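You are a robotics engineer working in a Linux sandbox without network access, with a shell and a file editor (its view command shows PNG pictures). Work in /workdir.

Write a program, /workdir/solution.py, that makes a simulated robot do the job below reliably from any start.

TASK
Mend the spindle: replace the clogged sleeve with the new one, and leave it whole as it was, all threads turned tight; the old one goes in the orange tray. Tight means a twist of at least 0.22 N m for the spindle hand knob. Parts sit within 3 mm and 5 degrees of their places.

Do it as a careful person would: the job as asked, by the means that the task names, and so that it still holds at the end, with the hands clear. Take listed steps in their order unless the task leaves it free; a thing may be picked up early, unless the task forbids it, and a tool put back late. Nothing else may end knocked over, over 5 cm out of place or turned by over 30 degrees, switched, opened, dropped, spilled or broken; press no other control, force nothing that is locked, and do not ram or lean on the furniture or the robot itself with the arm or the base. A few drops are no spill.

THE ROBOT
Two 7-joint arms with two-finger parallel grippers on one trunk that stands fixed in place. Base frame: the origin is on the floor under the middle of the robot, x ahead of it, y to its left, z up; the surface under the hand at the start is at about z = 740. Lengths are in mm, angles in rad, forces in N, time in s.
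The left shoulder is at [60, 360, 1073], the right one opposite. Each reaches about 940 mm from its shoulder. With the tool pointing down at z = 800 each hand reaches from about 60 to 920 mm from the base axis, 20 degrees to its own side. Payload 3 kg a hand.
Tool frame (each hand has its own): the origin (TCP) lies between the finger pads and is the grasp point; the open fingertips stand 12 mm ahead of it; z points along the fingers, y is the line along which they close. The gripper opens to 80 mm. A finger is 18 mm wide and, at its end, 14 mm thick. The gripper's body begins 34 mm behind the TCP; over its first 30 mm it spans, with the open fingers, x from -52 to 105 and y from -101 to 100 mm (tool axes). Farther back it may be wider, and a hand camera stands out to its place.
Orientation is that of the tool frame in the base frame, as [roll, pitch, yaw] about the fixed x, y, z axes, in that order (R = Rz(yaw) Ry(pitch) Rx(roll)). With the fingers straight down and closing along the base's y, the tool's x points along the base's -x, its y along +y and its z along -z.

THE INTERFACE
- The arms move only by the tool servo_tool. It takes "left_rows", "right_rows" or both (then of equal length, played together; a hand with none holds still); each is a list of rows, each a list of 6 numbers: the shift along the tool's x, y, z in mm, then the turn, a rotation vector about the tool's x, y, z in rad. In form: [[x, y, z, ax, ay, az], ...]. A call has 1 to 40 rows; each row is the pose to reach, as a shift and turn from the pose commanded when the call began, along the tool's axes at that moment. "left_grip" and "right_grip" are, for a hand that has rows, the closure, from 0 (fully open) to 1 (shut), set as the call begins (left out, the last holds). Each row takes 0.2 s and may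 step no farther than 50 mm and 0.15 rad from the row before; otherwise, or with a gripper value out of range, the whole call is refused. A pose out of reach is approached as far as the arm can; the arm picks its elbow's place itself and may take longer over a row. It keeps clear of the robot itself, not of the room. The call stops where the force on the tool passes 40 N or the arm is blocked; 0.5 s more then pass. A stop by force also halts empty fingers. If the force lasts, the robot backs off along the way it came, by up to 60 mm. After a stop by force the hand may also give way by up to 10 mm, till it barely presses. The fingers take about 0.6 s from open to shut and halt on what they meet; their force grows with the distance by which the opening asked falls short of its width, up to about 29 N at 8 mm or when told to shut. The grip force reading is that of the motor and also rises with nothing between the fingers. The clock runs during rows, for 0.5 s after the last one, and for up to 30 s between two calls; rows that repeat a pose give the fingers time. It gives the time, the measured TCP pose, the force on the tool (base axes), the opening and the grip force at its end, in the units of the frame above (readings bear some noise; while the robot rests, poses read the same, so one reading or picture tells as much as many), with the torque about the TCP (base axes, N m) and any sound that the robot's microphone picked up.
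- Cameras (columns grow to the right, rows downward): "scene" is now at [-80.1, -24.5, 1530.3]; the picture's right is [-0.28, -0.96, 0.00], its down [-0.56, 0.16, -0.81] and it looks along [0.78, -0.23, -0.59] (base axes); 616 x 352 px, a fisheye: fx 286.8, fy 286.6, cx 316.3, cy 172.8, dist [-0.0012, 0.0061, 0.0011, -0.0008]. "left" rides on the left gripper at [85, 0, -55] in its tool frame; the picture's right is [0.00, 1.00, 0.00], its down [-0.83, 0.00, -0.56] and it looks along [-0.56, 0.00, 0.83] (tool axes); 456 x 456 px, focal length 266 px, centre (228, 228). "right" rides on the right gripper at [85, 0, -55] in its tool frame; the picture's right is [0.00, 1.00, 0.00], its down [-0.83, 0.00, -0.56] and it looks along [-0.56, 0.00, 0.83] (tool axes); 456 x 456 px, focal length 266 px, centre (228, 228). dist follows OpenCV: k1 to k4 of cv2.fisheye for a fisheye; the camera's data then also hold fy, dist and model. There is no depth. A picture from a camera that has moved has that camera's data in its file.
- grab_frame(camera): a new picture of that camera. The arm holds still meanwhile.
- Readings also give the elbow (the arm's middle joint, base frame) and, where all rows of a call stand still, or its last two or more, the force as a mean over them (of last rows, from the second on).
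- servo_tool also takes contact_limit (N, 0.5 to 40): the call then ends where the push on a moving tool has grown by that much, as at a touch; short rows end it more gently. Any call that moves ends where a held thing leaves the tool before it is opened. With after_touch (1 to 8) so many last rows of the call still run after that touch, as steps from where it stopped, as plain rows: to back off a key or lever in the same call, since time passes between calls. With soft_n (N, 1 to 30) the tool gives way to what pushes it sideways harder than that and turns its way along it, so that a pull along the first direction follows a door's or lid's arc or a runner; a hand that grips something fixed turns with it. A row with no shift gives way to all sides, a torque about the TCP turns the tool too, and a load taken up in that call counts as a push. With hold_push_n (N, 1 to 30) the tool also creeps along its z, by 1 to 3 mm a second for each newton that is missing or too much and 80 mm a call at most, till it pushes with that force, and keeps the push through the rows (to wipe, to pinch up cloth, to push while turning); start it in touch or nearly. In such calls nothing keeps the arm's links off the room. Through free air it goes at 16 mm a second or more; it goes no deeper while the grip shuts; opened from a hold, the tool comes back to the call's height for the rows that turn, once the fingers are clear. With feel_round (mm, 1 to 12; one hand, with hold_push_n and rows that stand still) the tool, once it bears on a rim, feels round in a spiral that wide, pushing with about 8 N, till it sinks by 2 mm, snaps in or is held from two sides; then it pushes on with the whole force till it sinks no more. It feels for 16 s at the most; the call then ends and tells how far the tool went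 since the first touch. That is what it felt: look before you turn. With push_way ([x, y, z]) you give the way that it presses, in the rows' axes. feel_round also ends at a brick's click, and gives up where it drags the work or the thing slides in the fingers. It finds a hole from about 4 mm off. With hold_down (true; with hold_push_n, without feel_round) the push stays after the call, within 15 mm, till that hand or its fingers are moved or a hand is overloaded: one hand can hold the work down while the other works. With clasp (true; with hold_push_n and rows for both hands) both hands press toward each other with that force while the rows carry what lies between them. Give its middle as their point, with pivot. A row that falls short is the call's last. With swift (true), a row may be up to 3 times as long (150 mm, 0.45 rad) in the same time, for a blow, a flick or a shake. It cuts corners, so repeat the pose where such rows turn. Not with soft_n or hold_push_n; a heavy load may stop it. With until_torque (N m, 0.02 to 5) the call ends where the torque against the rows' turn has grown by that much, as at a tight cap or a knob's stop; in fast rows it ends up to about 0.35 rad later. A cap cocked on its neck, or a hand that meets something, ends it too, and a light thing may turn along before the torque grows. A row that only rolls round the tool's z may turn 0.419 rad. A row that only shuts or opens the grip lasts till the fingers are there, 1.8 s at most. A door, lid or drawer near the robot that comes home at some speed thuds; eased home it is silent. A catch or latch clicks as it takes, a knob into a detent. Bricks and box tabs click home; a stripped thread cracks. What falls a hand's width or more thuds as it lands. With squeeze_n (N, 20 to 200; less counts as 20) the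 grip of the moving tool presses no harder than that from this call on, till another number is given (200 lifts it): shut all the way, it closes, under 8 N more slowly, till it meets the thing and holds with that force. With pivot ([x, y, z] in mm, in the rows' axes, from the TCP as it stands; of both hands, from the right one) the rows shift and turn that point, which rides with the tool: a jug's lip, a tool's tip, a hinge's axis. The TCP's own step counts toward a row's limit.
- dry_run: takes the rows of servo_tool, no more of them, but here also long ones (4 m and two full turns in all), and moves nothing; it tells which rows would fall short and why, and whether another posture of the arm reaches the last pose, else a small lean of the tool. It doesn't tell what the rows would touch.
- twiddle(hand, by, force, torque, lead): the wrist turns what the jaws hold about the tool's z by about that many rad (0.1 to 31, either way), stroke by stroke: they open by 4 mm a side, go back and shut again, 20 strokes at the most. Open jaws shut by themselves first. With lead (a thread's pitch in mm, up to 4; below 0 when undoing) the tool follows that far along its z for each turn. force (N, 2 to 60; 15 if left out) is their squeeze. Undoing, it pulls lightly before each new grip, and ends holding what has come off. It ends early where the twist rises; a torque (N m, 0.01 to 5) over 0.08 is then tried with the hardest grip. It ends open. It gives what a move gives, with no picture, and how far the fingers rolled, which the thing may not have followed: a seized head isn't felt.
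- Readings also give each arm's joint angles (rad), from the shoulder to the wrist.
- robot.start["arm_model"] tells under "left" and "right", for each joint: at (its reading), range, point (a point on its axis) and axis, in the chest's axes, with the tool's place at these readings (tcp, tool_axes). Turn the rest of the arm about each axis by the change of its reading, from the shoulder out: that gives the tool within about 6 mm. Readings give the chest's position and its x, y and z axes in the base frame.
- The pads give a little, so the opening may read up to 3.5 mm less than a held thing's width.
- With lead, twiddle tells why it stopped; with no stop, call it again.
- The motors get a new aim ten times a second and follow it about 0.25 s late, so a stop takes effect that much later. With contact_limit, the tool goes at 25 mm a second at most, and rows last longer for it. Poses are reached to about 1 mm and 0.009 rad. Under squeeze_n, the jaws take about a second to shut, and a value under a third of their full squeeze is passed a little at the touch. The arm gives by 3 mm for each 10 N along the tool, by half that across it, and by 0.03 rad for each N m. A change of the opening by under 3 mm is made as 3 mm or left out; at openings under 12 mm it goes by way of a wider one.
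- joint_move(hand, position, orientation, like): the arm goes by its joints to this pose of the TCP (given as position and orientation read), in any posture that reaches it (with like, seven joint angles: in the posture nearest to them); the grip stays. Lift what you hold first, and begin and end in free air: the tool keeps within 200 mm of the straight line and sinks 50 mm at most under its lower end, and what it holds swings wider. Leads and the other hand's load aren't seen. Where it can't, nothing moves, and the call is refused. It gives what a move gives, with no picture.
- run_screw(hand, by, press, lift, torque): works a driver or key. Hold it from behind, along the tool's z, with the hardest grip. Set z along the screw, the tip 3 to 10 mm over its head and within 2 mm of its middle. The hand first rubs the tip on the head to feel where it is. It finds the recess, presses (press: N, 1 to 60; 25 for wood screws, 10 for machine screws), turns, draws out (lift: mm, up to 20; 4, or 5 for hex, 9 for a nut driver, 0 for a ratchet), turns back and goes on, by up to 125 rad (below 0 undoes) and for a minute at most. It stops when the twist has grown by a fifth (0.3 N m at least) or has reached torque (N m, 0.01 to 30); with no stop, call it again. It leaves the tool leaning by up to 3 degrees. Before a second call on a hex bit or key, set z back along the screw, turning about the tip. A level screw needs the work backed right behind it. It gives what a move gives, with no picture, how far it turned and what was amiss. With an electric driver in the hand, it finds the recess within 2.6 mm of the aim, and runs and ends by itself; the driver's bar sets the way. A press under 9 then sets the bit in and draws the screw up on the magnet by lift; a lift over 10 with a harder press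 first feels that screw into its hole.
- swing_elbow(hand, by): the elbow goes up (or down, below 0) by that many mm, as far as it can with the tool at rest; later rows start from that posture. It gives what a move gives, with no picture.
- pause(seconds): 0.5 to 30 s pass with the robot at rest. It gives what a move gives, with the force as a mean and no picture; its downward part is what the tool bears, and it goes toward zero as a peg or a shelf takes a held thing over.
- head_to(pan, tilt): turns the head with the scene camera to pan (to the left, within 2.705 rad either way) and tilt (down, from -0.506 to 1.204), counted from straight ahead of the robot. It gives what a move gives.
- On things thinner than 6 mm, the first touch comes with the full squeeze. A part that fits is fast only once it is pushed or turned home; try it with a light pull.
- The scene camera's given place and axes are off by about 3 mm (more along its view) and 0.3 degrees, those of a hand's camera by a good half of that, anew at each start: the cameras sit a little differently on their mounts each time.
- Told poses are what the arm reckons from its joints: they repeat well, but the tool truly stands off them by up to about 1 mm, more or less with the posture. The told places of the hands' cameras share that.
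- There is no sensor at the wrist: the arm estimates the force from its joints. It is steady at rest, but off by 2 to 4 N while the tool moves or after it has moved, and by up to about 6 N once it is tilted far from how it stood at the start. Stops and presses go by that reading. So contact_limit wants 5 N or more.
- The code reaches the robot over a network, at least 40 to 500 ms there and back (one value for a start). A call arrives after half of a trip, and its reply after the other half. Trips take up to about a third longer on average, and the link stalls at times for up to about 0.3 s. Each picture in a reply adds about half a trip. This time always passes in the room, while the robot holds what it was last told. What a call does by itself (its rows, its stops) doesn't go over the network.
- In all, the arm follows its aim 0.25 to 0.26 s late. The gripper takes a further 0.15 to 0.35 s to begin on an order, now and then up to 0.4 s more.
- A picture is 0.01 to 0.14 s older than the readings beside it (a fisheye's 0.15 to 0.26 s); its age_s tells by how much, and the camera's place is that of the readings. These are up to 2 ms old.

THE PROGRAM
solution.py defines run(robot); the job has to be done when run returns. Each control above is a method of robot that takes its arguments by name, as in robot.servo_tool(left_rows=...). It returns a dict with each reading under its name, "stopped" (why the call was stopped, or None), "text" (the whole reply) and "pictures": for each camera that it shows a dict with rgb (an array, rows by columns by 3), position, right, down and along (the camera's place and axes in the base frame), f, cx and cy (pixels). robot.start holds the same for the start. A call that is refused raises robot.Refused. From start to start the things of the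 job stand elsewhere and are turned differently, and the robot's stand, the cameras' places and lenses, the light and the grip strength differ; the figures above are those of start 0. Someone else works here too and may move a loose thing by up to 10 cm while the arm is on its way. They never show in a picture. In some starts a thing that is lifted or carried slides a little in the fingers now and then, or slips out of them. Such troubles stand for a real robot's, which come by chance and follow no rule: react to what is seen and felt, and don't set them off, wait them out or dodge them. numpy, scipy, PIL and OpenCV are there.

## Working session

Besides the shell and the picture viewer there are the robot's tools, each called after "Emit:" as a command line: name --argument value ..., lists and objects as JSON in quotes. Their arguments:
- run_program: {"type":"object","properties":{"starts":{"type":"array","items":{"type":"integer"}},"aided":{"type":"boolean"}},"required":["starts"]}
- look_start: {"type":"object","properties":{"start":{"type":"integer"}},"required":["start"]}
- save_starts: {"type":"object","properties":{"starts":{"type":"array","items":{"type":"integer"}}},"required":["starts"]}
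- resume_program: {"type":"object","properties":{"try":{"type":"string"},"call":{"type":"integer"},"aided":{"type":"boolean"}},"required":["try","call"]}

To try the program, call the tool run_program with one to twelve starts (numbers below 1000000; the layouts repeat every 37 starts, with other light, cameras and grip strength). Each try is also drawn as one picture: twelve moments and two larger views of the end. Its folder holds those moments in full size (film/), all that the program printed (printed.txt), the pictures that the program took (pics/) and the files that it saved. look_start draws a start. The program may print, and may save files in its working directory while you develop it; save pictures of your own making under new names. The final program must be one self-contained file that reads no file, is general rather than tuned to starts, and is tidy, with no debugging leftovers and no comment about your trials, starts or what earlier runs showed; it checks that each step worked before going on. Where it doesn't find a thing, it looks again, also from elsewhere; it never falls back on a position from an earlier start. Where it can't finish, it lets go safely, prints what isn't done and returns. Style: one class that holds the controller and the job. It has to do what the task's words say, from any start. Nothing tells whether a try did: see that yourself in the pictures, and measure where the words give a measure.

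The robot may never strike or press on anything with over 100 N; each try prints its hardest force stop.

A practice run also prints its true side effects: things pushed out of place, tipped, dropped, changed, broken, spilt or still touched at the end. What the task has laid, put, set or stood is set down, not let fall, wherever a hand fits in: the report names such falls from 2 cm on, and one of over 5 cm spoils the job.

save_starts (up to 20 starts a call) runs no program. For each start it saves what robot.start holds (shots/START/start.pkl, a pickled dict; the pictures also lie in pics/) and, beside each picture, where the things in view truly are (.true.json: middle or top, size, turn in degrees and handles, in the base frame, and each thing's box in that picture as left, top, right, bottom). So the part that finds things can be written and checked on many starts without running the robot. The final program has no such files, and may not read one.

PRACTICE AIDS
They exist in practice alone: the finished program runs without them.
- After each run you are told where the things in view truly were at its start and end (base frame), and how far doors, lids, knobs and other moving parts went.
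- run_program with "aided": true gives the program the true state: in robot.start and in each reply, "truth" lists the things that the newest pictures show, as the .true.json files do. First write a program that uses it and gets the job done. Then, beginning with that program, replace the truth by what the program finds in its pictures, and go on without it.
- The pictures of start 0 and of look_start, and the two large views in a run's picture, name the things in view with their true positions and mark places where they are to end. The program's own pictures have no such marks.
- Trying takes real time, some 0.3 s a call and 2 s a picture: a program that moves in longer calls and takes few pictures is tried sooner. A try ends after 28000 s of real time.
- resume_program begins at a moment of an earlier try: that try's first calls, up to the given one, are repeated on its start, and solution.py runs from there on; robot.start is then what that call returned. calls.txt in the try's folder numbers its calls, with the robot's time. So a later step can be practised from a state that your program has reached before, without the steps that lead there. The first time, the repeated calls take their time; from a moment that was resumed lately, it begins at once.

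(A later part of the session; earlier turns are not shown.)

```bash
cd /workdir && cat build.sh && wc -l src/*.py && sed -n 1,520p src/a_head.py
```

```text
#!/bin/bash
cd /workdir
if [ "$1" = final ]; then cat src/a_head.py src/b_job.py > solution.py; else cat src/a_head.py src/b_job.py src/c_debug.py $1 > solution.py; fi
cat src/a_head.py src/b_job.py > core.py
python -m py_compile solution.py && wc -l core.py
  668 src/a_head.py
 1030 src/b_job.py
   65 src/c_debug.py
   28 src/x1.py
   16 src/x2.py
    6 src/x3.py
    6 src/x4.py
   38 src/x5.py
   44 src/x6.py
 1901 total
"""Replace the clogged sleeve of the sanding spindle.

Lengths are in mm and angles in rad. Poses are 4 x 4 matrices in the base frame; a part's
frame sits in the middle of its foot, with z along its axis.
"""
import cv2
import numpy as np
from numpy.linalg import inv as inverse
from scipy.spatial.distance import cdist
from scipy.spatial.transform import Rotation

TABLE = 740.0
HANDS = {"left": 1, "right": -1}
DOWN = np.diag([-1.0, 1.0, -1.0, 1.0])

# Outlines (radius, height) of the round things, and each part's height on the spindle.
SLEEVE = [(22.3, 0), (25.3, 0), (25.3, 55), (22.3, 55)]
PROFILES = {
    "stand": [(0, 0), (70.8, 0), (70.8, 14.4), (26.5, 14.4), (26.5, 22.5), (21, 22.5), (21, 76),
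              (20, 77), (4.7, 77), (4.7, 119), (3.9, 120), (0, 120)],
    "old sleeve": SLEEVE,
    "new sleeve": SLEEVE,
    "flange": [(5.5, 0), (26.7, 0), (26.7, 4), (13.9, 4), (13.9, 15.2), (5.5, 15.2)],
    "collar": [(5.5, 0), (10.8, 0), (10.8, 14.8), (5.5, 14.8)],
    "knob": [(0, 12), (4.2, 12), (4.2, 0), (9.7, 0), (9.7, 13.1), (19.3, 13.1), (19.9, 14.1), (19.9, 23.3),
             (19.3, 24.4), (18.1, 25.3), (0, 25.3)],
}
SEATS = {"old sleeve": 24.0, "new sleeve": 24.0, "flange": 79.0, "collar": 94.0, "knob": 109.0}
DRUM_TOP, SHAFT_TOP, PITCH, LOBES = 77.0, 120.0, 1.5, 0.086

# How each part is held: the TCP's height over its foot, the tool's lean, and the jaws' opening.
# The sleeve is held with the hand leaning so that the palm passes beside the shaft.
# The floors are the heights over a part's foot down to which the fingertips may reach in other holds.
GRIPS = {"old sleeve": (58.0, 0.58, 49.5), "new sleeve": (56.0, 0.58, 49.5), "flange": (17.8, 0.0, 27.0),
         "collar": (14.0, 0.0, 21.0), "knob": (22.5, 0.0, 36.8)}
FINGER_FLOORS = {"old sleeve": (42, 30), "new sleeve": (42, 30), "flange": (5.8,), "collar": (2,), "knob": (10.5,)}
SLEEVE_STOP = 83.0  # the TCP's lowest height over the table with a sleeve, the palm just off the shaft
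SLEEVE_PINCH = 46.0  # the opening asked on a sleeve: a full grip would crush the card
ROLL_RANGE = 2.65
RIGHTING = 0.9  # the tool's lean with which a part that was picked up lying is set down
ARM_MARGIN = 10.0  # for what the model of the forearm may be off by
SIXTH = np.pi / 3

# Colours as ranges of log(red / green), log(green / blue) and brightness, after white balance.
COLOURS = {
    "teal": ((-0.30, -0.09), (-0.08, 0.04), (0.55, 2.0)),
    "print": ((-0.70, -0.24), (-0.10, 0.06), (0.10, 0.62)),
    "mat": ((-0.45, -0.09), (0.06, 0.30), (0.15, 0.95)),
    "red": ((0.45, 1.50), (-0.05, 0.30), (0.20, 0.95)),
    "orange": ((0.09, 0.70), (0.16, 1.20), (0.74, 2.0)),
    "dark": ((-0.09, 0.09), (-0.16, 0.04), (0.0, 0.56)),
    "white": ((-0.06, 0.08), (-0.06, 0.10), (0.62, 2.0)),
    "metal": ((-0.07, 0.05), (-0.16, -0.01), (0.45, 2.0)),
    "tan": ((0.03, 0.22), (0.12, 0.34), (0.25, 0.90)),
    "brass": ((0.00, 0.30), (0.36, 1.50), (0.20, 2.0)),
}
# Rounds of places (x, y to the hand's own side, yaw) from which the hands look over the table.
STATIONS = ([(600, 200, 0.0), (640, 200, np.pi)], [(700, 60, -1.3), (560, 430, 0.3), (520, 60, -2.6)])
# Heights and wrist twists from which the spindle is measured.
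CALIBRATION = ((190, 0.8), (190, 2.3), (190, -0.8), (190, -2.3), (162, -2.3), (162, 0.8))
GRID_STEP = 5.0
GRID = np.stack(np.meshgrid(np.arange(200, 1250, GRID_STEP), np.arange(-700, 700, GRID_STEP),
                            indexing="ij"), -1)


# ---------------------------------------------------------------- geometry

def frame(position=(0, 0, 0), turn=(0, 0, 0)):
    pose = np.eye(4)
    pose[:3, :3] = cv2.Rodrigues(np.array(turn, float))[0]
    pose[:3, 3] = position
    return pose


def apply(pose, points):
    return np.asarray(points, float) @ pose[:3, :3].T + pose[:3, 3]


def as_row(pose):
    """Shift and rotation vector of a pose."""
    return np.r_[pose[:3, 3], Rotation.from_matrix(pose[:3, :3]).as_rotvec()]


def raised(pose, height):
    return frame((0, 0, height)) @ pose


def yawed(angle):
    return frame(turn=(0, 0, angle))


def lean_of(axis):
    """Rotation vector of the shortest turn from straight up to this direction."""
    side = np.hypot(axis[0], axis[1])
    if side < 1e-9:
        return np.array([0.0 if axis[2] > 0 else np.pi, 0.0, 0.0])
    return np.array([-axis[1], axis[0], 0.0]) / side * np.arctan2(side, axis[2])


def nearest_turn(pose, like, step):
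    """This pose, turned about its own z by whole steps till it is most like the other."""
    change = inverse(pose) @ like
    return pose @ yawed(step * np.round(np.arctan2(change[1, 0], change[0, 0]) / step))


def grid_distance(point):
    return np.linalg.norm(GRID - point[:2], axis=-1)


def ring(radius, height, count=16):
    angle = np.arange(count) * 2 * np.pi / count
    return np.c_[radius * np.cos(angle), radius * np.sin(angle), np.full(count, float(height))]


def lattice(xs, ys, zs):
    return np.stack(np.meshgrid(xs, ys, zs, indexing="ij"), -1).reshape(-1, 3).astype(float)


def on_leaflet(across, up):
    """Points of the leaflet's sloping face in its own frame."""
    across, up = np.broadcast_arrays(across, up)
    return np.stack([across, -96 + 0.4975 * up, 0.8675 * up], -1).reshape(-1, 3)


def build_shape(name):
    """Mesh, sharp rims and filled cross-section of a round thing."""
    corners = np.array(PROFILES[name], float)
    sides = np.roll(corners, -1, 0) - corners
    lengths = np.linalg.norm(sides, axis=1)
    bends = np.sum(sides * np.roll(sides, 1, 0), 1) / (lengths * np.roll(lengths, 1))
    outline, sharp = [], []
    for corner, side, length, bend in zip(corners, sides, lengths, bends):
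        count = int(np.ceil(length / 4)) if side[1] else 1
        outline += [corner + side * i / count for i in range(count)]
        sharp += [bend < 0.75 and corner[0] > 0] + [False] * (count - 1)
    radius, height = np.array(outline).T[:, :, None]
    angle = np.arange(72) * np.pi / 36
    lobes = LOBES if name == "knob" else 0.0
    radius = radius * (1 - lobes * np.cos(6 * angle) * (radius > 15))
    mesh = np.dstack([radius * np.cos(angle), radius * np.sin(angle), height + 0 * angle])
    along = np.roll(mesh, -1, 0) - mesh
    around = np.roll(mesh, -1, 1) - mesh
    section = np.zeros((500, 320), np.uint8)
    cv2.fillPoly(section, [np.round(corners * 4 + [0, 4]).astype(np.int32)], 1)
    return {"mesh": mesh, "sharp": np.array(sharp), "lobes": lobes, "along": along,
            "around": around + np.roll(around, 1, 1),
            "normals": np.cross(around + np.roll(around, -1, 0), along),
            "section": cv2.erode(section, np.ones((5, 5), np.uint8)) > 0,
            "radius": corners[:, 0].max(), "height": corners[:, 1].max()}


SHAPES = {name: build_shape(name) for name in PROFILES}


def middle_of(name, pose):
    return pose @ frame((0, 0, SHAPES[name]["height"] / 2))


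def is_standing(pose):
    """Whether this is the pose of a part that stands upright on the table itself."""
    return pose[2, 2] > 0.99999 and abs(pose[2, 3] - TABLE) < 0.01


def lowest_point(name, pose):
    """Height over the table of the part's lowest point."""
    return apply(pose, SHAPES[name]["mesh"])[..., 2].min() - TABLE


def way_up(pose):
    """The direction from which a part is approached: along its axis, unless it has fallen over."""
    return pose[:3, 2] if pose[2, 2] > 0.8 else np.array([0, 0, 1.0])


def entry_height(name):
    """The height at which a part meets the drum or the shaft."""
    return DRUM_TOP if "sleeve" in name else SHAFT_TOP


def is_inside(name, points):
    shape = SHAPES[name]
    radius = np.hypot(points[..., 0], points[..., 1])
    if shape["lobes"]:
        wave = np.cos(6 * np.arctan2(points[..., 1], points[..., 0]))
        radius = radius / (1 - shape["lobes"] * wave * (radius > 15))
    return shape["section"][np.clip(points[..., 2] * 4 + 4.5, 0, 499).astype(int),
                            np.clip(radius * 4 + 0.5, 0, 319).astype(int)]


# ---------------------------------------------------------------- pictures

def project(view, points, camera=None):
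    local = apply(inverse(view["pose"] if camera is None else camera), points)
    sideways, depth = local[..., :2], np.maximum(local[..., 2:], 1.0)
    if view["dist"] is None:
        return view["centre"] + view["focal"] * sideways / depth
    radius = np.linalg.norm(sideways, axis=-1, keepdims=True) + 1e-9
    angle = np.arctan2(radius, depth)
    angle = angle * np.polyval([*view["dist"][::-1], 1], angle ** 2)
    return view["centre"] + view["focal"] * sideways * angle / radius


def sample(image, pixels):
    """Values of an image at an (n, m, 2) array of pixels; zero beyond its borders."""
    return cv2.remap(image, pixels.astype(np.float32), None, cv2.INTER_LINEAR)


def white_of(rgb):
    pixels = rgb.reshape(-1, 3)[::5].astype(float)
    pale = pixels[(pixels.min(1) > 0.72 * pixels.max(1)) & (pixels.max(1) > 110)]
    unclipped = pale[pale.max(1) < 252]
    if len(unclipped) < 100:
        return np.array([225.0, 218.0, 203.0])
    unclipped = unclipped[unclipped.sum(1) >= np.median(unclipped.sum(1))]
    tint = np.median(unclipped / unclipped.mean(1, keepdims=True), 0)
    return tint * np.percentile(pale.mean(1), 70)


def make_view(picture, white):
    pose = frame(picture["position"])
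    axes = np.array([picture["right"], picture["down"], picture["along"]], float).T
    pose[:3, :3] = Rotation.from_matrix(axes).as_matrix()
    image = cv2.GaussianBlur(picture["rgb"].astype(np.float32), (0, 0), 0.7)
    even = (image + 6) / (white + 6)
    glare = np.median(image, 2) > 245
    even[glare] = np.where(even[glare, 1:2] > 1.12 * even[glare, 2:], (1.3, 1.15, 0.7), 1.1)
    chroma = [np.log(even[..., 0] / even[..., 1]), np.log(even[..., 1] / even[..., 2]), even.max(2)]
    return {"pose": pose, "image": image, "chroma": chroma, "dist": picture.get("dist"),
            "centre": np.array([picture["cx"], picture["cy"]]) - 0.5,
            "focal": np.array([picture["f"], picture.get("fy", picture["f"])]),
            "open": np.ones(image.shape[:2], np.float32), "maps": {}}


def blank_out(view, points):
    """Mark what these points span in the picture as not to be trusted."""
    hull = cv2.convexHull(np.clip(project(view, points), -2000, 2000).astype(np.int32))
    cv2.fillConvexPoly(view["open"], hull, 0.0)
    cv2.polylines(view["open"], [hull], True, 0.0, 4)


def colour_map(view, colour):
    if colour not in view["maps"]:
        inside = [np.clip(0.5 + np.minimum(value - low, high - value) / 0.04, 0, 1)
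                  for value, (low, high) in zip(view["chroma"], COLOURS[colour])]
        view["maps"][colour] = np.min(inside, 0).astype(np.float32)
    return view["maps"][colour] * view["open"]


def colour_share(views, colour, points):
    """For an (n, m, 3) array of points: the share of the views that show the colour there."""
    hits = seen = 0.0
    for view in views:
        pixels = project(view, points)
        hits = hits + sample(colour_map(view, colour), pixels)
        seen = seen + sample(view["open"], pixels)
    return hits / (seen + 0.2 * (len(views) > 1) + 1e-3), seen


def covers(view, colours, points, share):
    """Whether these colours cover this share of the points, as far as the view shows them."""
    pixels = project(view, points[None])
    hits, seen = sum(sample(colour_map(view, colour), pixels) for colour in colours), sample(view["open"], pixels)
    return np.sum(seen * (hits < 0.3)) < (1 - share) * seen.sum() + 1


def shows_colour(views, name, pose):
    """Whether the views show the part's own colour at this pose."""
    points = apply(pose, CLOUDS[name])[None]
    return max(colour_share([view], PATTERNS[name][0][0], points)[0].mean() for view in views) > 0.15


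def match_pattern(views, pattern, yaws=(0.0,), allowed=True, count=1):
    """Best places on the table for a pattern of (colour, weight, points), as (score, pose)."""
    layers = {}
    for colour, _, points in pattern:
        for height in np.unique(np.round(points[:, 2] / 10) * 10):
            level = np.dstack([GRID, np.full(GRID.shape[:2], TABLE + height)])
            layers[colour, height] = np.pad(colour_share(views, colour, level)[0], 60)
    rows, columns = GRID.shape[:2]
    scores = np.zeros((len(yaws), rows, columns), np.float32)
    for score, yaw in zip(scores, yaws):
        for colour, weight, points in pattern:
            cells = np.round(apply(yawed(yaw), points)[:, :2] / GRID_STEP).astype(int) + 60
            for (i, j), height in zip(cells, np.round(points[:, 2] / 10) * 10):
                score += weight / len(points) * layers[colour, height][i:i + rows, j:j + columns]
    best = np.where(allowed, cv2.GaussianBlur(scores.max(0), (0, 0), 0.8), -1)
    found = []
    for _ in range(count):
        i, j = np.unravel_index(best.argmax(), best.shape)
        found.append((best[i, j], frame((*GRID[i, j], TABLE), (0, 0, yaws[scores[:, i, j].argmax()]))))
        best[grid_distance(GRID[i, j]) < 30] = -1
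    return found


def visible_edges(view, bodies, others=()):
    """Points on the edges that the bodies show to the camera, and their normals in the picture."""
    eye = view["pose"][:3, 3]
    points, tangents = [], []
    for name, pose in bodies:
        shape = SHAPES[name]
        mesh = shape["mesh"]
        front = np.sum(shape["normals"] * (apply(inverse(pose), eye) - mesh), -1) > 0
        below = np.roll(front, 1, 0)
        rims = ((front != below) | (shape["sharp"][:, None] & front)) & (np.hypot(*mesh.T[:2]).T > 1)
        rims[np.hypot(*mesh[:, 0, :2].T) < 12, 1::2] = False
        flanks = front != np.roll(front, 1, 1)
        points.append(apply(pose, np.r_[mesh[rims], (mesh + shape["along"] / 2)[flanks]]))
        tangents.append(np.r_[shape["around"][rims], shape["along"][flanks]] @ pose[:3, :3].T)
    points, tangents = np.concatenate(points), np.concatenate(tangents)
    sight = (eye - points) / np.linalg.norm(eye - points, axis=1, keepdims=True)
    rays = points[:, None] + sight[:, None] * np.arange(1.5, 130, 2.5)[:, None]
    pixels = project(view, points)
    shown = sample(view["open"], pixels[None])[0] > 0.99
    for name, pose in [*bodies, *others]:
        shown &= ~is_inside(name, apply(inverse(pose), rays)).any(1)
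    way = project(view, points + 0.01 * tangents) - pixels
    way /= np.linalg.norm(way, axis=1, keepdims=True) + 1e-12
    return points[shown], (way[:, ::-1] * [1, -1])[shown]


def nearest_edges(view, pixels, normals, reach):
    """Distance along each normal to the likeliest edge in the picture, and that edge's strength."""
    steps = np.arange(-reach - 1.5, reach + 1.6, 0.5)
    lines = pixels[:, None] + steps[:, None] * normals[:, None]
    beside = (normals[:, ::-1] * [1, -1])[:, None]
    values = sum(sample(view["image"], lines + beside * shift) for shift in (-1, 0, 1)) / 3
    slope = np.linalg.norm(values[:, 2:] - values[:, :-2], axis=-1)
    before, middle, after = slope[:, :-2], slope[:, 1:-1], slope[:, 2:]
    steps = steps[2:-2]
    strength = middle ** 2 / (middle ** 2 + 64) * ((middle >= before) & (middle > after))
    pick = np.arange(len(pixels)), np.argmax(strength * np.exp(-(steps / reach) ** 2), 1)
    curve = np.minimum(before[pick] - 2 * middle[pick] + after[pick], -1e-6)
    return steps[pick[1]] + np.clip((before[pick] - after[pick]) / (4 * curve), -0.3, 0.3), strength[pick]


def slope_maps(view):
    """Edge strength across each of eight directions, blurred, stacked in one array."""
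    if "slopes" not in view["maps"]:
        smooth = cv2.GaussianBlur(view["image"], (0, 0), 0.9)
        across, down = np.gradient(smooth, axis=(1, 0))
        slopes = np.array([np.sum((np.cos(a) * across + np.sin(a) * down) ** 2, -1)
                           for a in np.arange(8) * np.pi / 8])
        slopes = np.maximum(slopes - np.roll(slopes, 4, 0), 0)
        view["maps"]["slopes"] = np.array([cv2.GaussianBlur(s / (s + 50), (0, 0), 1.0) for s in slopes])
    return view["maps"]["slopes"] * view["open"]


def slide_search(views, bodies, others, reach):
    """The level shift within reach at which the bodies' edges best meet those in the pictures."""
    steps = np.linspace(-reach, reach, 2 * int(np.ceil(reach / 1.2)) + 1)
    shifts = lattice(steps, steps, [0])
    total, count = np.zeros(len(shifts)), 20
    for view in views:
        points, normals = visible_edges(view, bodies, others)
        points, normals = points[::2], normals[::2]
        slopes = slope_maps(view)
        bins = np.round(np.arctan2(normals[:, 1], normals[:, 0]) * 8 / np.pi).astype(int) % 8
        pixels = np.round(project(view, points + shifts[:, None])).astype(int)
        pixels = np.clip(pixels, 0, np.array(slopes.shape[:0:-1]) - 1)
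        total += slopes[bins, pixels[..., 1], pixels[..., 0]].sum(1)
        count += len(points)
    return total.max() / count, frame(shifts[total.argmax()])


def fit_edges(views, bodies, others, pivot, freedom, mount_freedom=(0, 0, 0, 0, 0, 0),
              reaches=(5, 4, 3, 2.5, 2, 2)):
    """Move the bodies about a pivot frame, and the camera on its mount, till the edges agree.

    The freedoms give how far each of the six coordinates may be expected to be off.
    Returns the share of edges that agree, the bodies' motion and the mount's correction.
    """
    scale = np.r_[freedom, mount_freedom].astype(float)
    free = np.flatnonzero(scale)
    state = np.zeros(12)

    def changes(values):
        values = values * scale
        return pivot @ frame(values[:3], values[3:6]) @ inverse(pivot), frame(values[6:9], values[9:])

    for reach in reaches:
        motion, mount = changes(state)
        nudges = [changes(state + 1e-3 * np.eye(12)[k]) for k in free]
        slopes, gaps, strengths = [np.zeros((0, len(free)))], [[]], [[]]
        for told in views:
            view = {**told, "pose": told["pose"] @ mount}
            points, normals = visible_edges(view, [(n, motion @ p) for n, p in bodies], others)
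            if len(points):
                pixels = project(view, points)
                gap, strength = nearest_edges(view, pixels, normals, reach)
                rest = apply(inverse(motion), points)
                moved = np.array([project(view, apply(m, rest), told["pose"] @ c) for m, c in nudges])
                slopes.append(np.sum((moved - pixels) * normals, -1).T / 1e-3)
                gaps.append(gap)
                strengths.append(strength)
        slopes, gaps, strengths = map(np.concatenate, (slopes, gaps, strengths))
        step = np.zeros(len(free))
        for width in (reach / 2, reach / 3, reach / 4):
            weights = 0.3 * strengths / (1 + ((gaps - slopes @ step) / width) ** 2)
            step = np.linalg.solve(slopes.T * weights @ slopes + np.eye(len(free)),
                                   slopes.T * weights @ gaps - state[free])
        state[free] += step
    agreed = np.sum(strengths * np.exp(-((gaps - slopes @ step) / 1.2) ** 2)) / (len(gaps) + 10)
    return (agreed, *changes(state))


# ---------------------------------------------------------------- patterns for the wide search

def tray_pattern():
    floor = lattice(np.linspace(-45, 45, 4), np.linspace(-55, 55, 4), [4])
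    rim, beyond = (np.r_[lattice([-65 - out, 65 + out], np.linspace(-60, 60, 5), [height]),
                         lattice(np.linspace(-50, 50, 5), [-75 - out, 75 + out], [height])]
                   for out, height in ((-7, 30), (12, 30)))
    return [("orange", 0.4, floor), ("orange", 0.6, rim), ("orange", -0.6, beyond)]


def leaflet_pattern():
    discs = [(125, 67, 40, 40), (-25, 46, 40, 17), (-152, 175, 34, 16)]
    circle = ring(1, 0, 12)
    inside, outside = (np.concatenate([on_leaflet(u + (a + out) * circle[:, 0], v + (b + out) * circle[:, 1])
                                       for u, v, a, b in discs]) for out in (0, 22))
    return [("print", 1.0, inside), ("print", -1.0, outside)]


def blob_pattern(colour, radius, height):
    return [(colour, 1.0, np.r_[ring(radius / 2, height, 4), ring(radius, height, 8)]),
            (colour, -1.0, ring(1.5 * radius + 18, height))]


PATTERNS = {
    "stand": [("teal", 0.8, np.r_[ring(62, 18), ring(45, 18)]), ("teal", -0.8, ring(88, 18)),
              ("dark", 0.1, ring(6, 130, 4))],
    "tray": tray_pattern(),
    "leaflet": leaflet_pattern(),
    "new sleeve": blob_pattern("red", 24, 30),
    "old sleeve": blob_pattern("tan", 24, 30),
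    "flange": blob_pattern("metal", 20, 10),
    "collar": blob_pattern("brass", 7, 10),
    "knob": blob_pattern("dark", 13, 20),
}


def resting_poses(name):
    """The ways in which a part can come to rest, with its middle over the origin."""
    radius, height = SHAPES[name]["radius"], SHAPES[name]["height"]

    def rest(level, tilt, bearing=0.0, spin=0.0):
        return frame((0, 0, level), (0, 0, bearing)) @ frame(turn=(0, tilt, 0)) @ frame(
            (0, 0, -height / 2), (0, 0, spin))

    spins = np.arange(4) * SIXTH / 4 if name == "knob" else [0.0]
    poses = [rest(height / 2 + floor, 0, 0, spin) for floor in (0, 12) for spin in spins]
    if name in ("knob", "flange"):
        poses += [rest(height / 2 + floor, np.pi, 0, spin) for floor in (0, 12) for spin in spins]
    if name == "knob":
        poses += [rest(17.5, tilt, bearing) for tilt in (1.0, np.pi / 2) for bearing in np.arange(12) * np.pi / 6]
    elif name != "flange":
        poses += [rest(radius, np.pi / 2, bearing) for bearing in np.arange(12) * np.pi / 12]
    if name != "knob":
        poses += [rest(height / 2 + 7, 0.31, bearing) for bearing in np.arange(8) * np.pi / 4]
    return poses


# ---------------------------------------------------------------- room for the arm

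def build_clouds():
    """Points on the surface of each thing, in its own frame."""
    clouds = {name: shape["mesh"][::2, ::6].reshape(-1, 3) for name, shape in SHAPES.items()}
    clouds["stand"] = np.r_[ring(72, 16, 32), ring(50, 16), ring(27, 24), ring(22, 50, 8),
                            ring(22, DRUM_TOP, 12), ring(5, 100, 4), ring(5, SHAFT_TOP, 4)]
    clouds["tray"] = np.r_[lattice([-65, 65], np.linspace(-75, 75, 13), [35]),
                           lattice(np.linspace(-65, 65, 11), [-75, 75], [35])]
    across = np.linspace(-212, 212, 25)
    clouds["leaflet"] = np.r_[on_leaflet(across[:, None], np.linspace(0, 308, 18)),
                              lattice(across[::2], np.linspace(-60, 96, 5), [3]),
                              lattice(across[::2], [75], np.linspace(40, 200, 5))]
    clouds["parked hand"] = lattice([-55, 25, 105], np.linspace(-100, 100, 5), [-200, -120, -40, 10])
    return clouds


CLOUDS = build_clouds()


def shoulder(hand):
    return np.array([60.0, 360.0 * HANDS[hand], 1073.0])


def other_hand(hand):
    return "right" if hand == "left" else "left"


def parking_pose(hand):
    return frame((400, 540 * HANDS[hand], 1130)) @ DOWN


def meeting_pose(hand, back, lean, roll):
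    """Pose this far to the hand's own side of the place where the two hands meet, leaning toward it."""
    side = HANDS[hand]
    return frame((480, back * side, 1150), (-lean * side, 0, 0)) @ yawed(roll * side) @ DOWN


def middle_yaw(hand, position):
    """The tool's yaw at which the wrist is in the middle of its range."""
    way = position - shoulder(hand)
    return np.arctan2(way[1], way[0]) - HANDS[hand] * np.pi / 4


def split_pose(hand, tool):
    """Position, lean from upright and yaw of the tool, the yaw within the wrist's range."""
    lean = lean_of(-tool[:3, 2])
    level = frame(turn=-lean) @ tool @ DOWN
    middle = middle_yaw(hand, tool[:3, 3])
    yaw = middle + (np.arctan2(level[1, 0], level[0, 0]) - middle + np.pi) % (2 * np.pi) - np.pi
    return np.r_[tool[:3, 3], lean[:2], yaw]


def path_between(hand, start, goal, step):
    first, last = split_pose(hand, start), split_pose(hand, goal)
    change = last - first
    count = max(np.linalg.norm(change[:3]) / step, np.linalg.norm(change[3:] * [1.5, 1.5, 1]) / 0.135)
    return [frame(v[:3], (*v[3:5], 0)) @ yawed(v[5]) @ DOWN
            for v in np.linspace(first, last, int(count) + 2)[1:]]
```

```bash
cd /workdir && sed -n 520,668p src/a_head.py
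```

```text
            for v in np.linspace(first, last, int(count) + 2)[1:]]


def arm_spheres(hand, tool):
    """Centres and radii of spheres round the forearm, elbow up, and the reach left over."""
    upper, lower = 326.6, 392.8
    root, axis = shoulder(hand), tool[:3, 2]
    head = tool[:3, 3] - 207 * axis
    inward = root - head - axis * ((root - head) @ axis)
    wrist = head + 88 * inward / np.linalg.norm(inward)
    span = np.linalg.norm(wrist - root)
    ahead = (wrist - root) / span
    up = np.array([0, 0, 1.0]) - ahead * ahead[2]
    up /= np.linalg.norm(up)
    foot = min((upper ** 2 - lower ** 2 + span ** 2) / (2 * span), upper)
    elbow = root + ahead * foot + up * np.sqrt(upper ** 2 - foot ** 2)
    back = (elbow - wrist) / np.linalg.norm(elbow - wrist)
    over = up - back * (up @ back)
    forearm = (384 * back + 82.5 * over / np.linalg.norm(over)) / lower
    aside = 70 * np.array([ahead[1], -ahead[0], 0.0])
    near = wrist + np.arange(0, 201, 40)[:, None] * forearm
    centres = np.r_[near + aside, near - aside, wrist + np.arange(0, 385, 48)[:, None] * forearm,
                    head + np.array([-50, 0, 50, 100])[:, None] * axis, [elbow]]
    return centres, np.r_[np.full(12, 50.0), np.full(13, 56.0), 65.0], upper + lower - span


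def hand_boxes(opening):
    """Lower and upper corners, in the tool frame, of the body, the camera and the two fingers."""
    jaw = opening / 2
    return np.array([[(-36, -101, -60), (36, 101, -34)], [(-52, -101, -110), (52, 101, -55)],
                     [(0, -45, -110), (107, 45, -38)],
                     [(-10, jaw, -12), (10, jaw + 15, 12)], [(-10, -jaw - 15, -12), (10, -jaw, 12)],
                     [(-13, jaw, -34), (13, jaw + 30, -12)], [(-13, -jaw - 30, -34), (13, -jaw, -12)]])


def clears_table(tool, opening):
    lows = tool[2, 3] + np.min(hand_boxes(opening) * tool[2, :3], 1).sum(1) - TABLE
    return lows.min() > 0.8 and lows[:3].min() > 5


def clearance(hand, tool, cloud, opening, load=None):
    """The least gap between the cloud and the arm, hand or load, and the reach left over."""
    centres, radii, slack = arm_spheres(hand, tool)
    gap = np.min(cdist(centres, cloud).min(1) - radii) - ARM_MARGIN
    local = apply(inverse(tool), cloud)
    local = local[np.linalg.norm(local, axis=1) < 260]
    boxes = hand_boxes(opening)
    if len(local):
        beyond = np.maximum(boxes[:, :1] - local, local - boxes[:, 1:])
        gap = min(gap, np.min(np.linalg.norm(np.maximum(beyond, 0), axis=-1) + np.minimum(beyond.max(-1), 0)))
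        if load:
            shape, inside = SHAPES[load[0]], apply(inverse(load[1]), local)
            beyond = np.c_[np.hypot(inside[:, 0], inside[:, 1]) - shape["radius"],
                           np.abs(inside[:, 2] - shape["height"] / 2) - shape["height"] / 2]
            gap = min(gap, np.min(np.linalg.norm(np.maximum(beyond, 0), axis=1) + np.minimum(beyond.max(1), 0)))
    if not clears_table(tool, opening):
        gap = min(gap, -10.0)
    return min(gap, np.min(centres[:, 2] - radii) - TABLE), slack


def merit(hand, tool, cloud, opening, load=None):
    """How well a pose suits the arm, up to about 60; below zero it will not do."""
    gap, slack = clearance(hand, tool, cloud, opening, load)
    parts = split_pose(hand, tool)
    twist, lean = abs(parts[5] - middle_yaw(hand, parts[:3])), np.hypot(*parts[3:5])
    if gap < 3 or slack < 1 or twist > ROLL_RANGE - 0.6 * lean:
        return min(gap, slack, 0) - 10
    return max(1.0, min(gap, 45) + 2.5 * np.sqrt(min(slack, 60)) - 1.5 * twist - 4 * lean)


def within_reach(hand, tool):
    """This pose, drawn level toward the shoulder as far as the reach demands."""
    inward = (shoulder(hand) - tool[:3, 3]) * [1, 1, 0]
    while arm_spheres(hand, tool)[2] < 2 and np.linalg.norm(inward) > 300:
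        tool = frame(5 * inward / np.linalg.norm(inward)) @ tool
        inward = (shoulder(hand) - tool[:3, 3]) * [1, 1, 0]
    return tool


# ---------------------------------------------------------------- holds

def hold_at(height, lean):
    """Pose of the tool in a part's frame, with the jaws closing along the part's x."""
    return frame((0, 0, height), (0, 0, np.pi / 2)) @ frame(turn=(0, lean, 0)) @ DOWN


def build_holds(floors):
    """Holds of every lean, with the fingertips reaching down to these heights."""
    holds = [hold_at(floor + 12 * np.cos(lean) + 10 * abs(np.sin(lean)), lean)
             for floor in floors for lean in (0, 0.3, -0.3, 0.55, 0.8, 1.0)]
    return [hold for hold in holds if clears_table(raised(hold, TABLE), 80)]


def other_end(name):
    """The frame at a part's top, looking back along its axis."""
    return frame((0, 0, SHAPES[name]["height"]), (0, np.pi, 0))


# The hold for work at the spindle, the holds for carrying, and those for a part on its head or its side.
# A pinch is counted from the table under a lying part, and only serves to shift it.
EXACT = {name: [hold_at(*grip[:2])] for name, grip in GRIPS.items()}
LOOSE = {name: EXACT[name] + build_holds(FINGER_FLOORS[name]) for name in GRIPS}
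UPTURNED = {name: [other_end(name) @ hold for hold in build_holds([floor])]
            for name, floor in (("knob", 15.3), ("flange", 2.2))}
FALLEN = {name: [frame((0, aside, 0)) @ hold_at(height, lean) for lean in (1.12, 1.3)]
          for name, height, aside in (("old sleeve", 42, 0), ("new sleeve", 42, 0), ("collar", 13, 6.5),
                                      ("knob", 20, 0))}
PINCHES = {name: build_holds([max(2, SHAPES[name]["radius"] - 12)]) for name in FALLEN}


def is_upturned(name, pose):
    return name in UPTURNED and pose[2, 2] < -0.5


def is_fallen(name, pose):
    return name in FALLEN and abs(pose[2, 2] - 0.1) <= 0.6


def holds_for(name, pose):
    return (UPTURNED if is_upturned(name, pose) else FALLEN if is_fallen(name, pose) else LOOSE)[name]


def footing(name, up):
    """The frame, within a part's own, that lies on the table while this direction of the part points up."""
    middle = middle_of(name, np.eye(4)) @ frame(turn=lean_of(up))
    return middle @ frame((0, 0, apply(inverse(middle), SHAPES[name]["mesh"])[..., 2].min()))


def ways_round(name, pose, holds):
    """The frames, within a part's own, to which these holds can be applied, each with the part's pose.

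    A lying sleeve or collar may be taken by either end; that end is then its top.
    """
    if not is_fallen(name, pose):
        count = 6 if name == "knob" and not is_upturned(name, pose) else 18
        return [(pose, yawed(spin)) for spin in np.arange(count) * 2 * np.pi / count]
    ends = [pose] if name == "knob" else [pose, pose @ other_end(name)]
    ways = [(end, yawed(np.arctan2(-end[2, 0], end[2, 1]))) for end in ends]
    if holds is not PINCHES[name]:
        return ways
    level, count = ways[0][1] @ footing(name, (pose @ ways[0][1])[2, :3]), 2 if "sleeve" in name else 18
    return [(pose, level @ yawed(spin)) for spin in np.arange(count) * 2 * np.pi / count]


def wide_for(name, pose=None):
    """The jaws' opening with which a part is approached and left."""
    if pose is not None and is_upturned(name, pose):
        return {"knob": 42.0, "flange": 76.0}[name]
    return GRIPS[name][2] + 24
```

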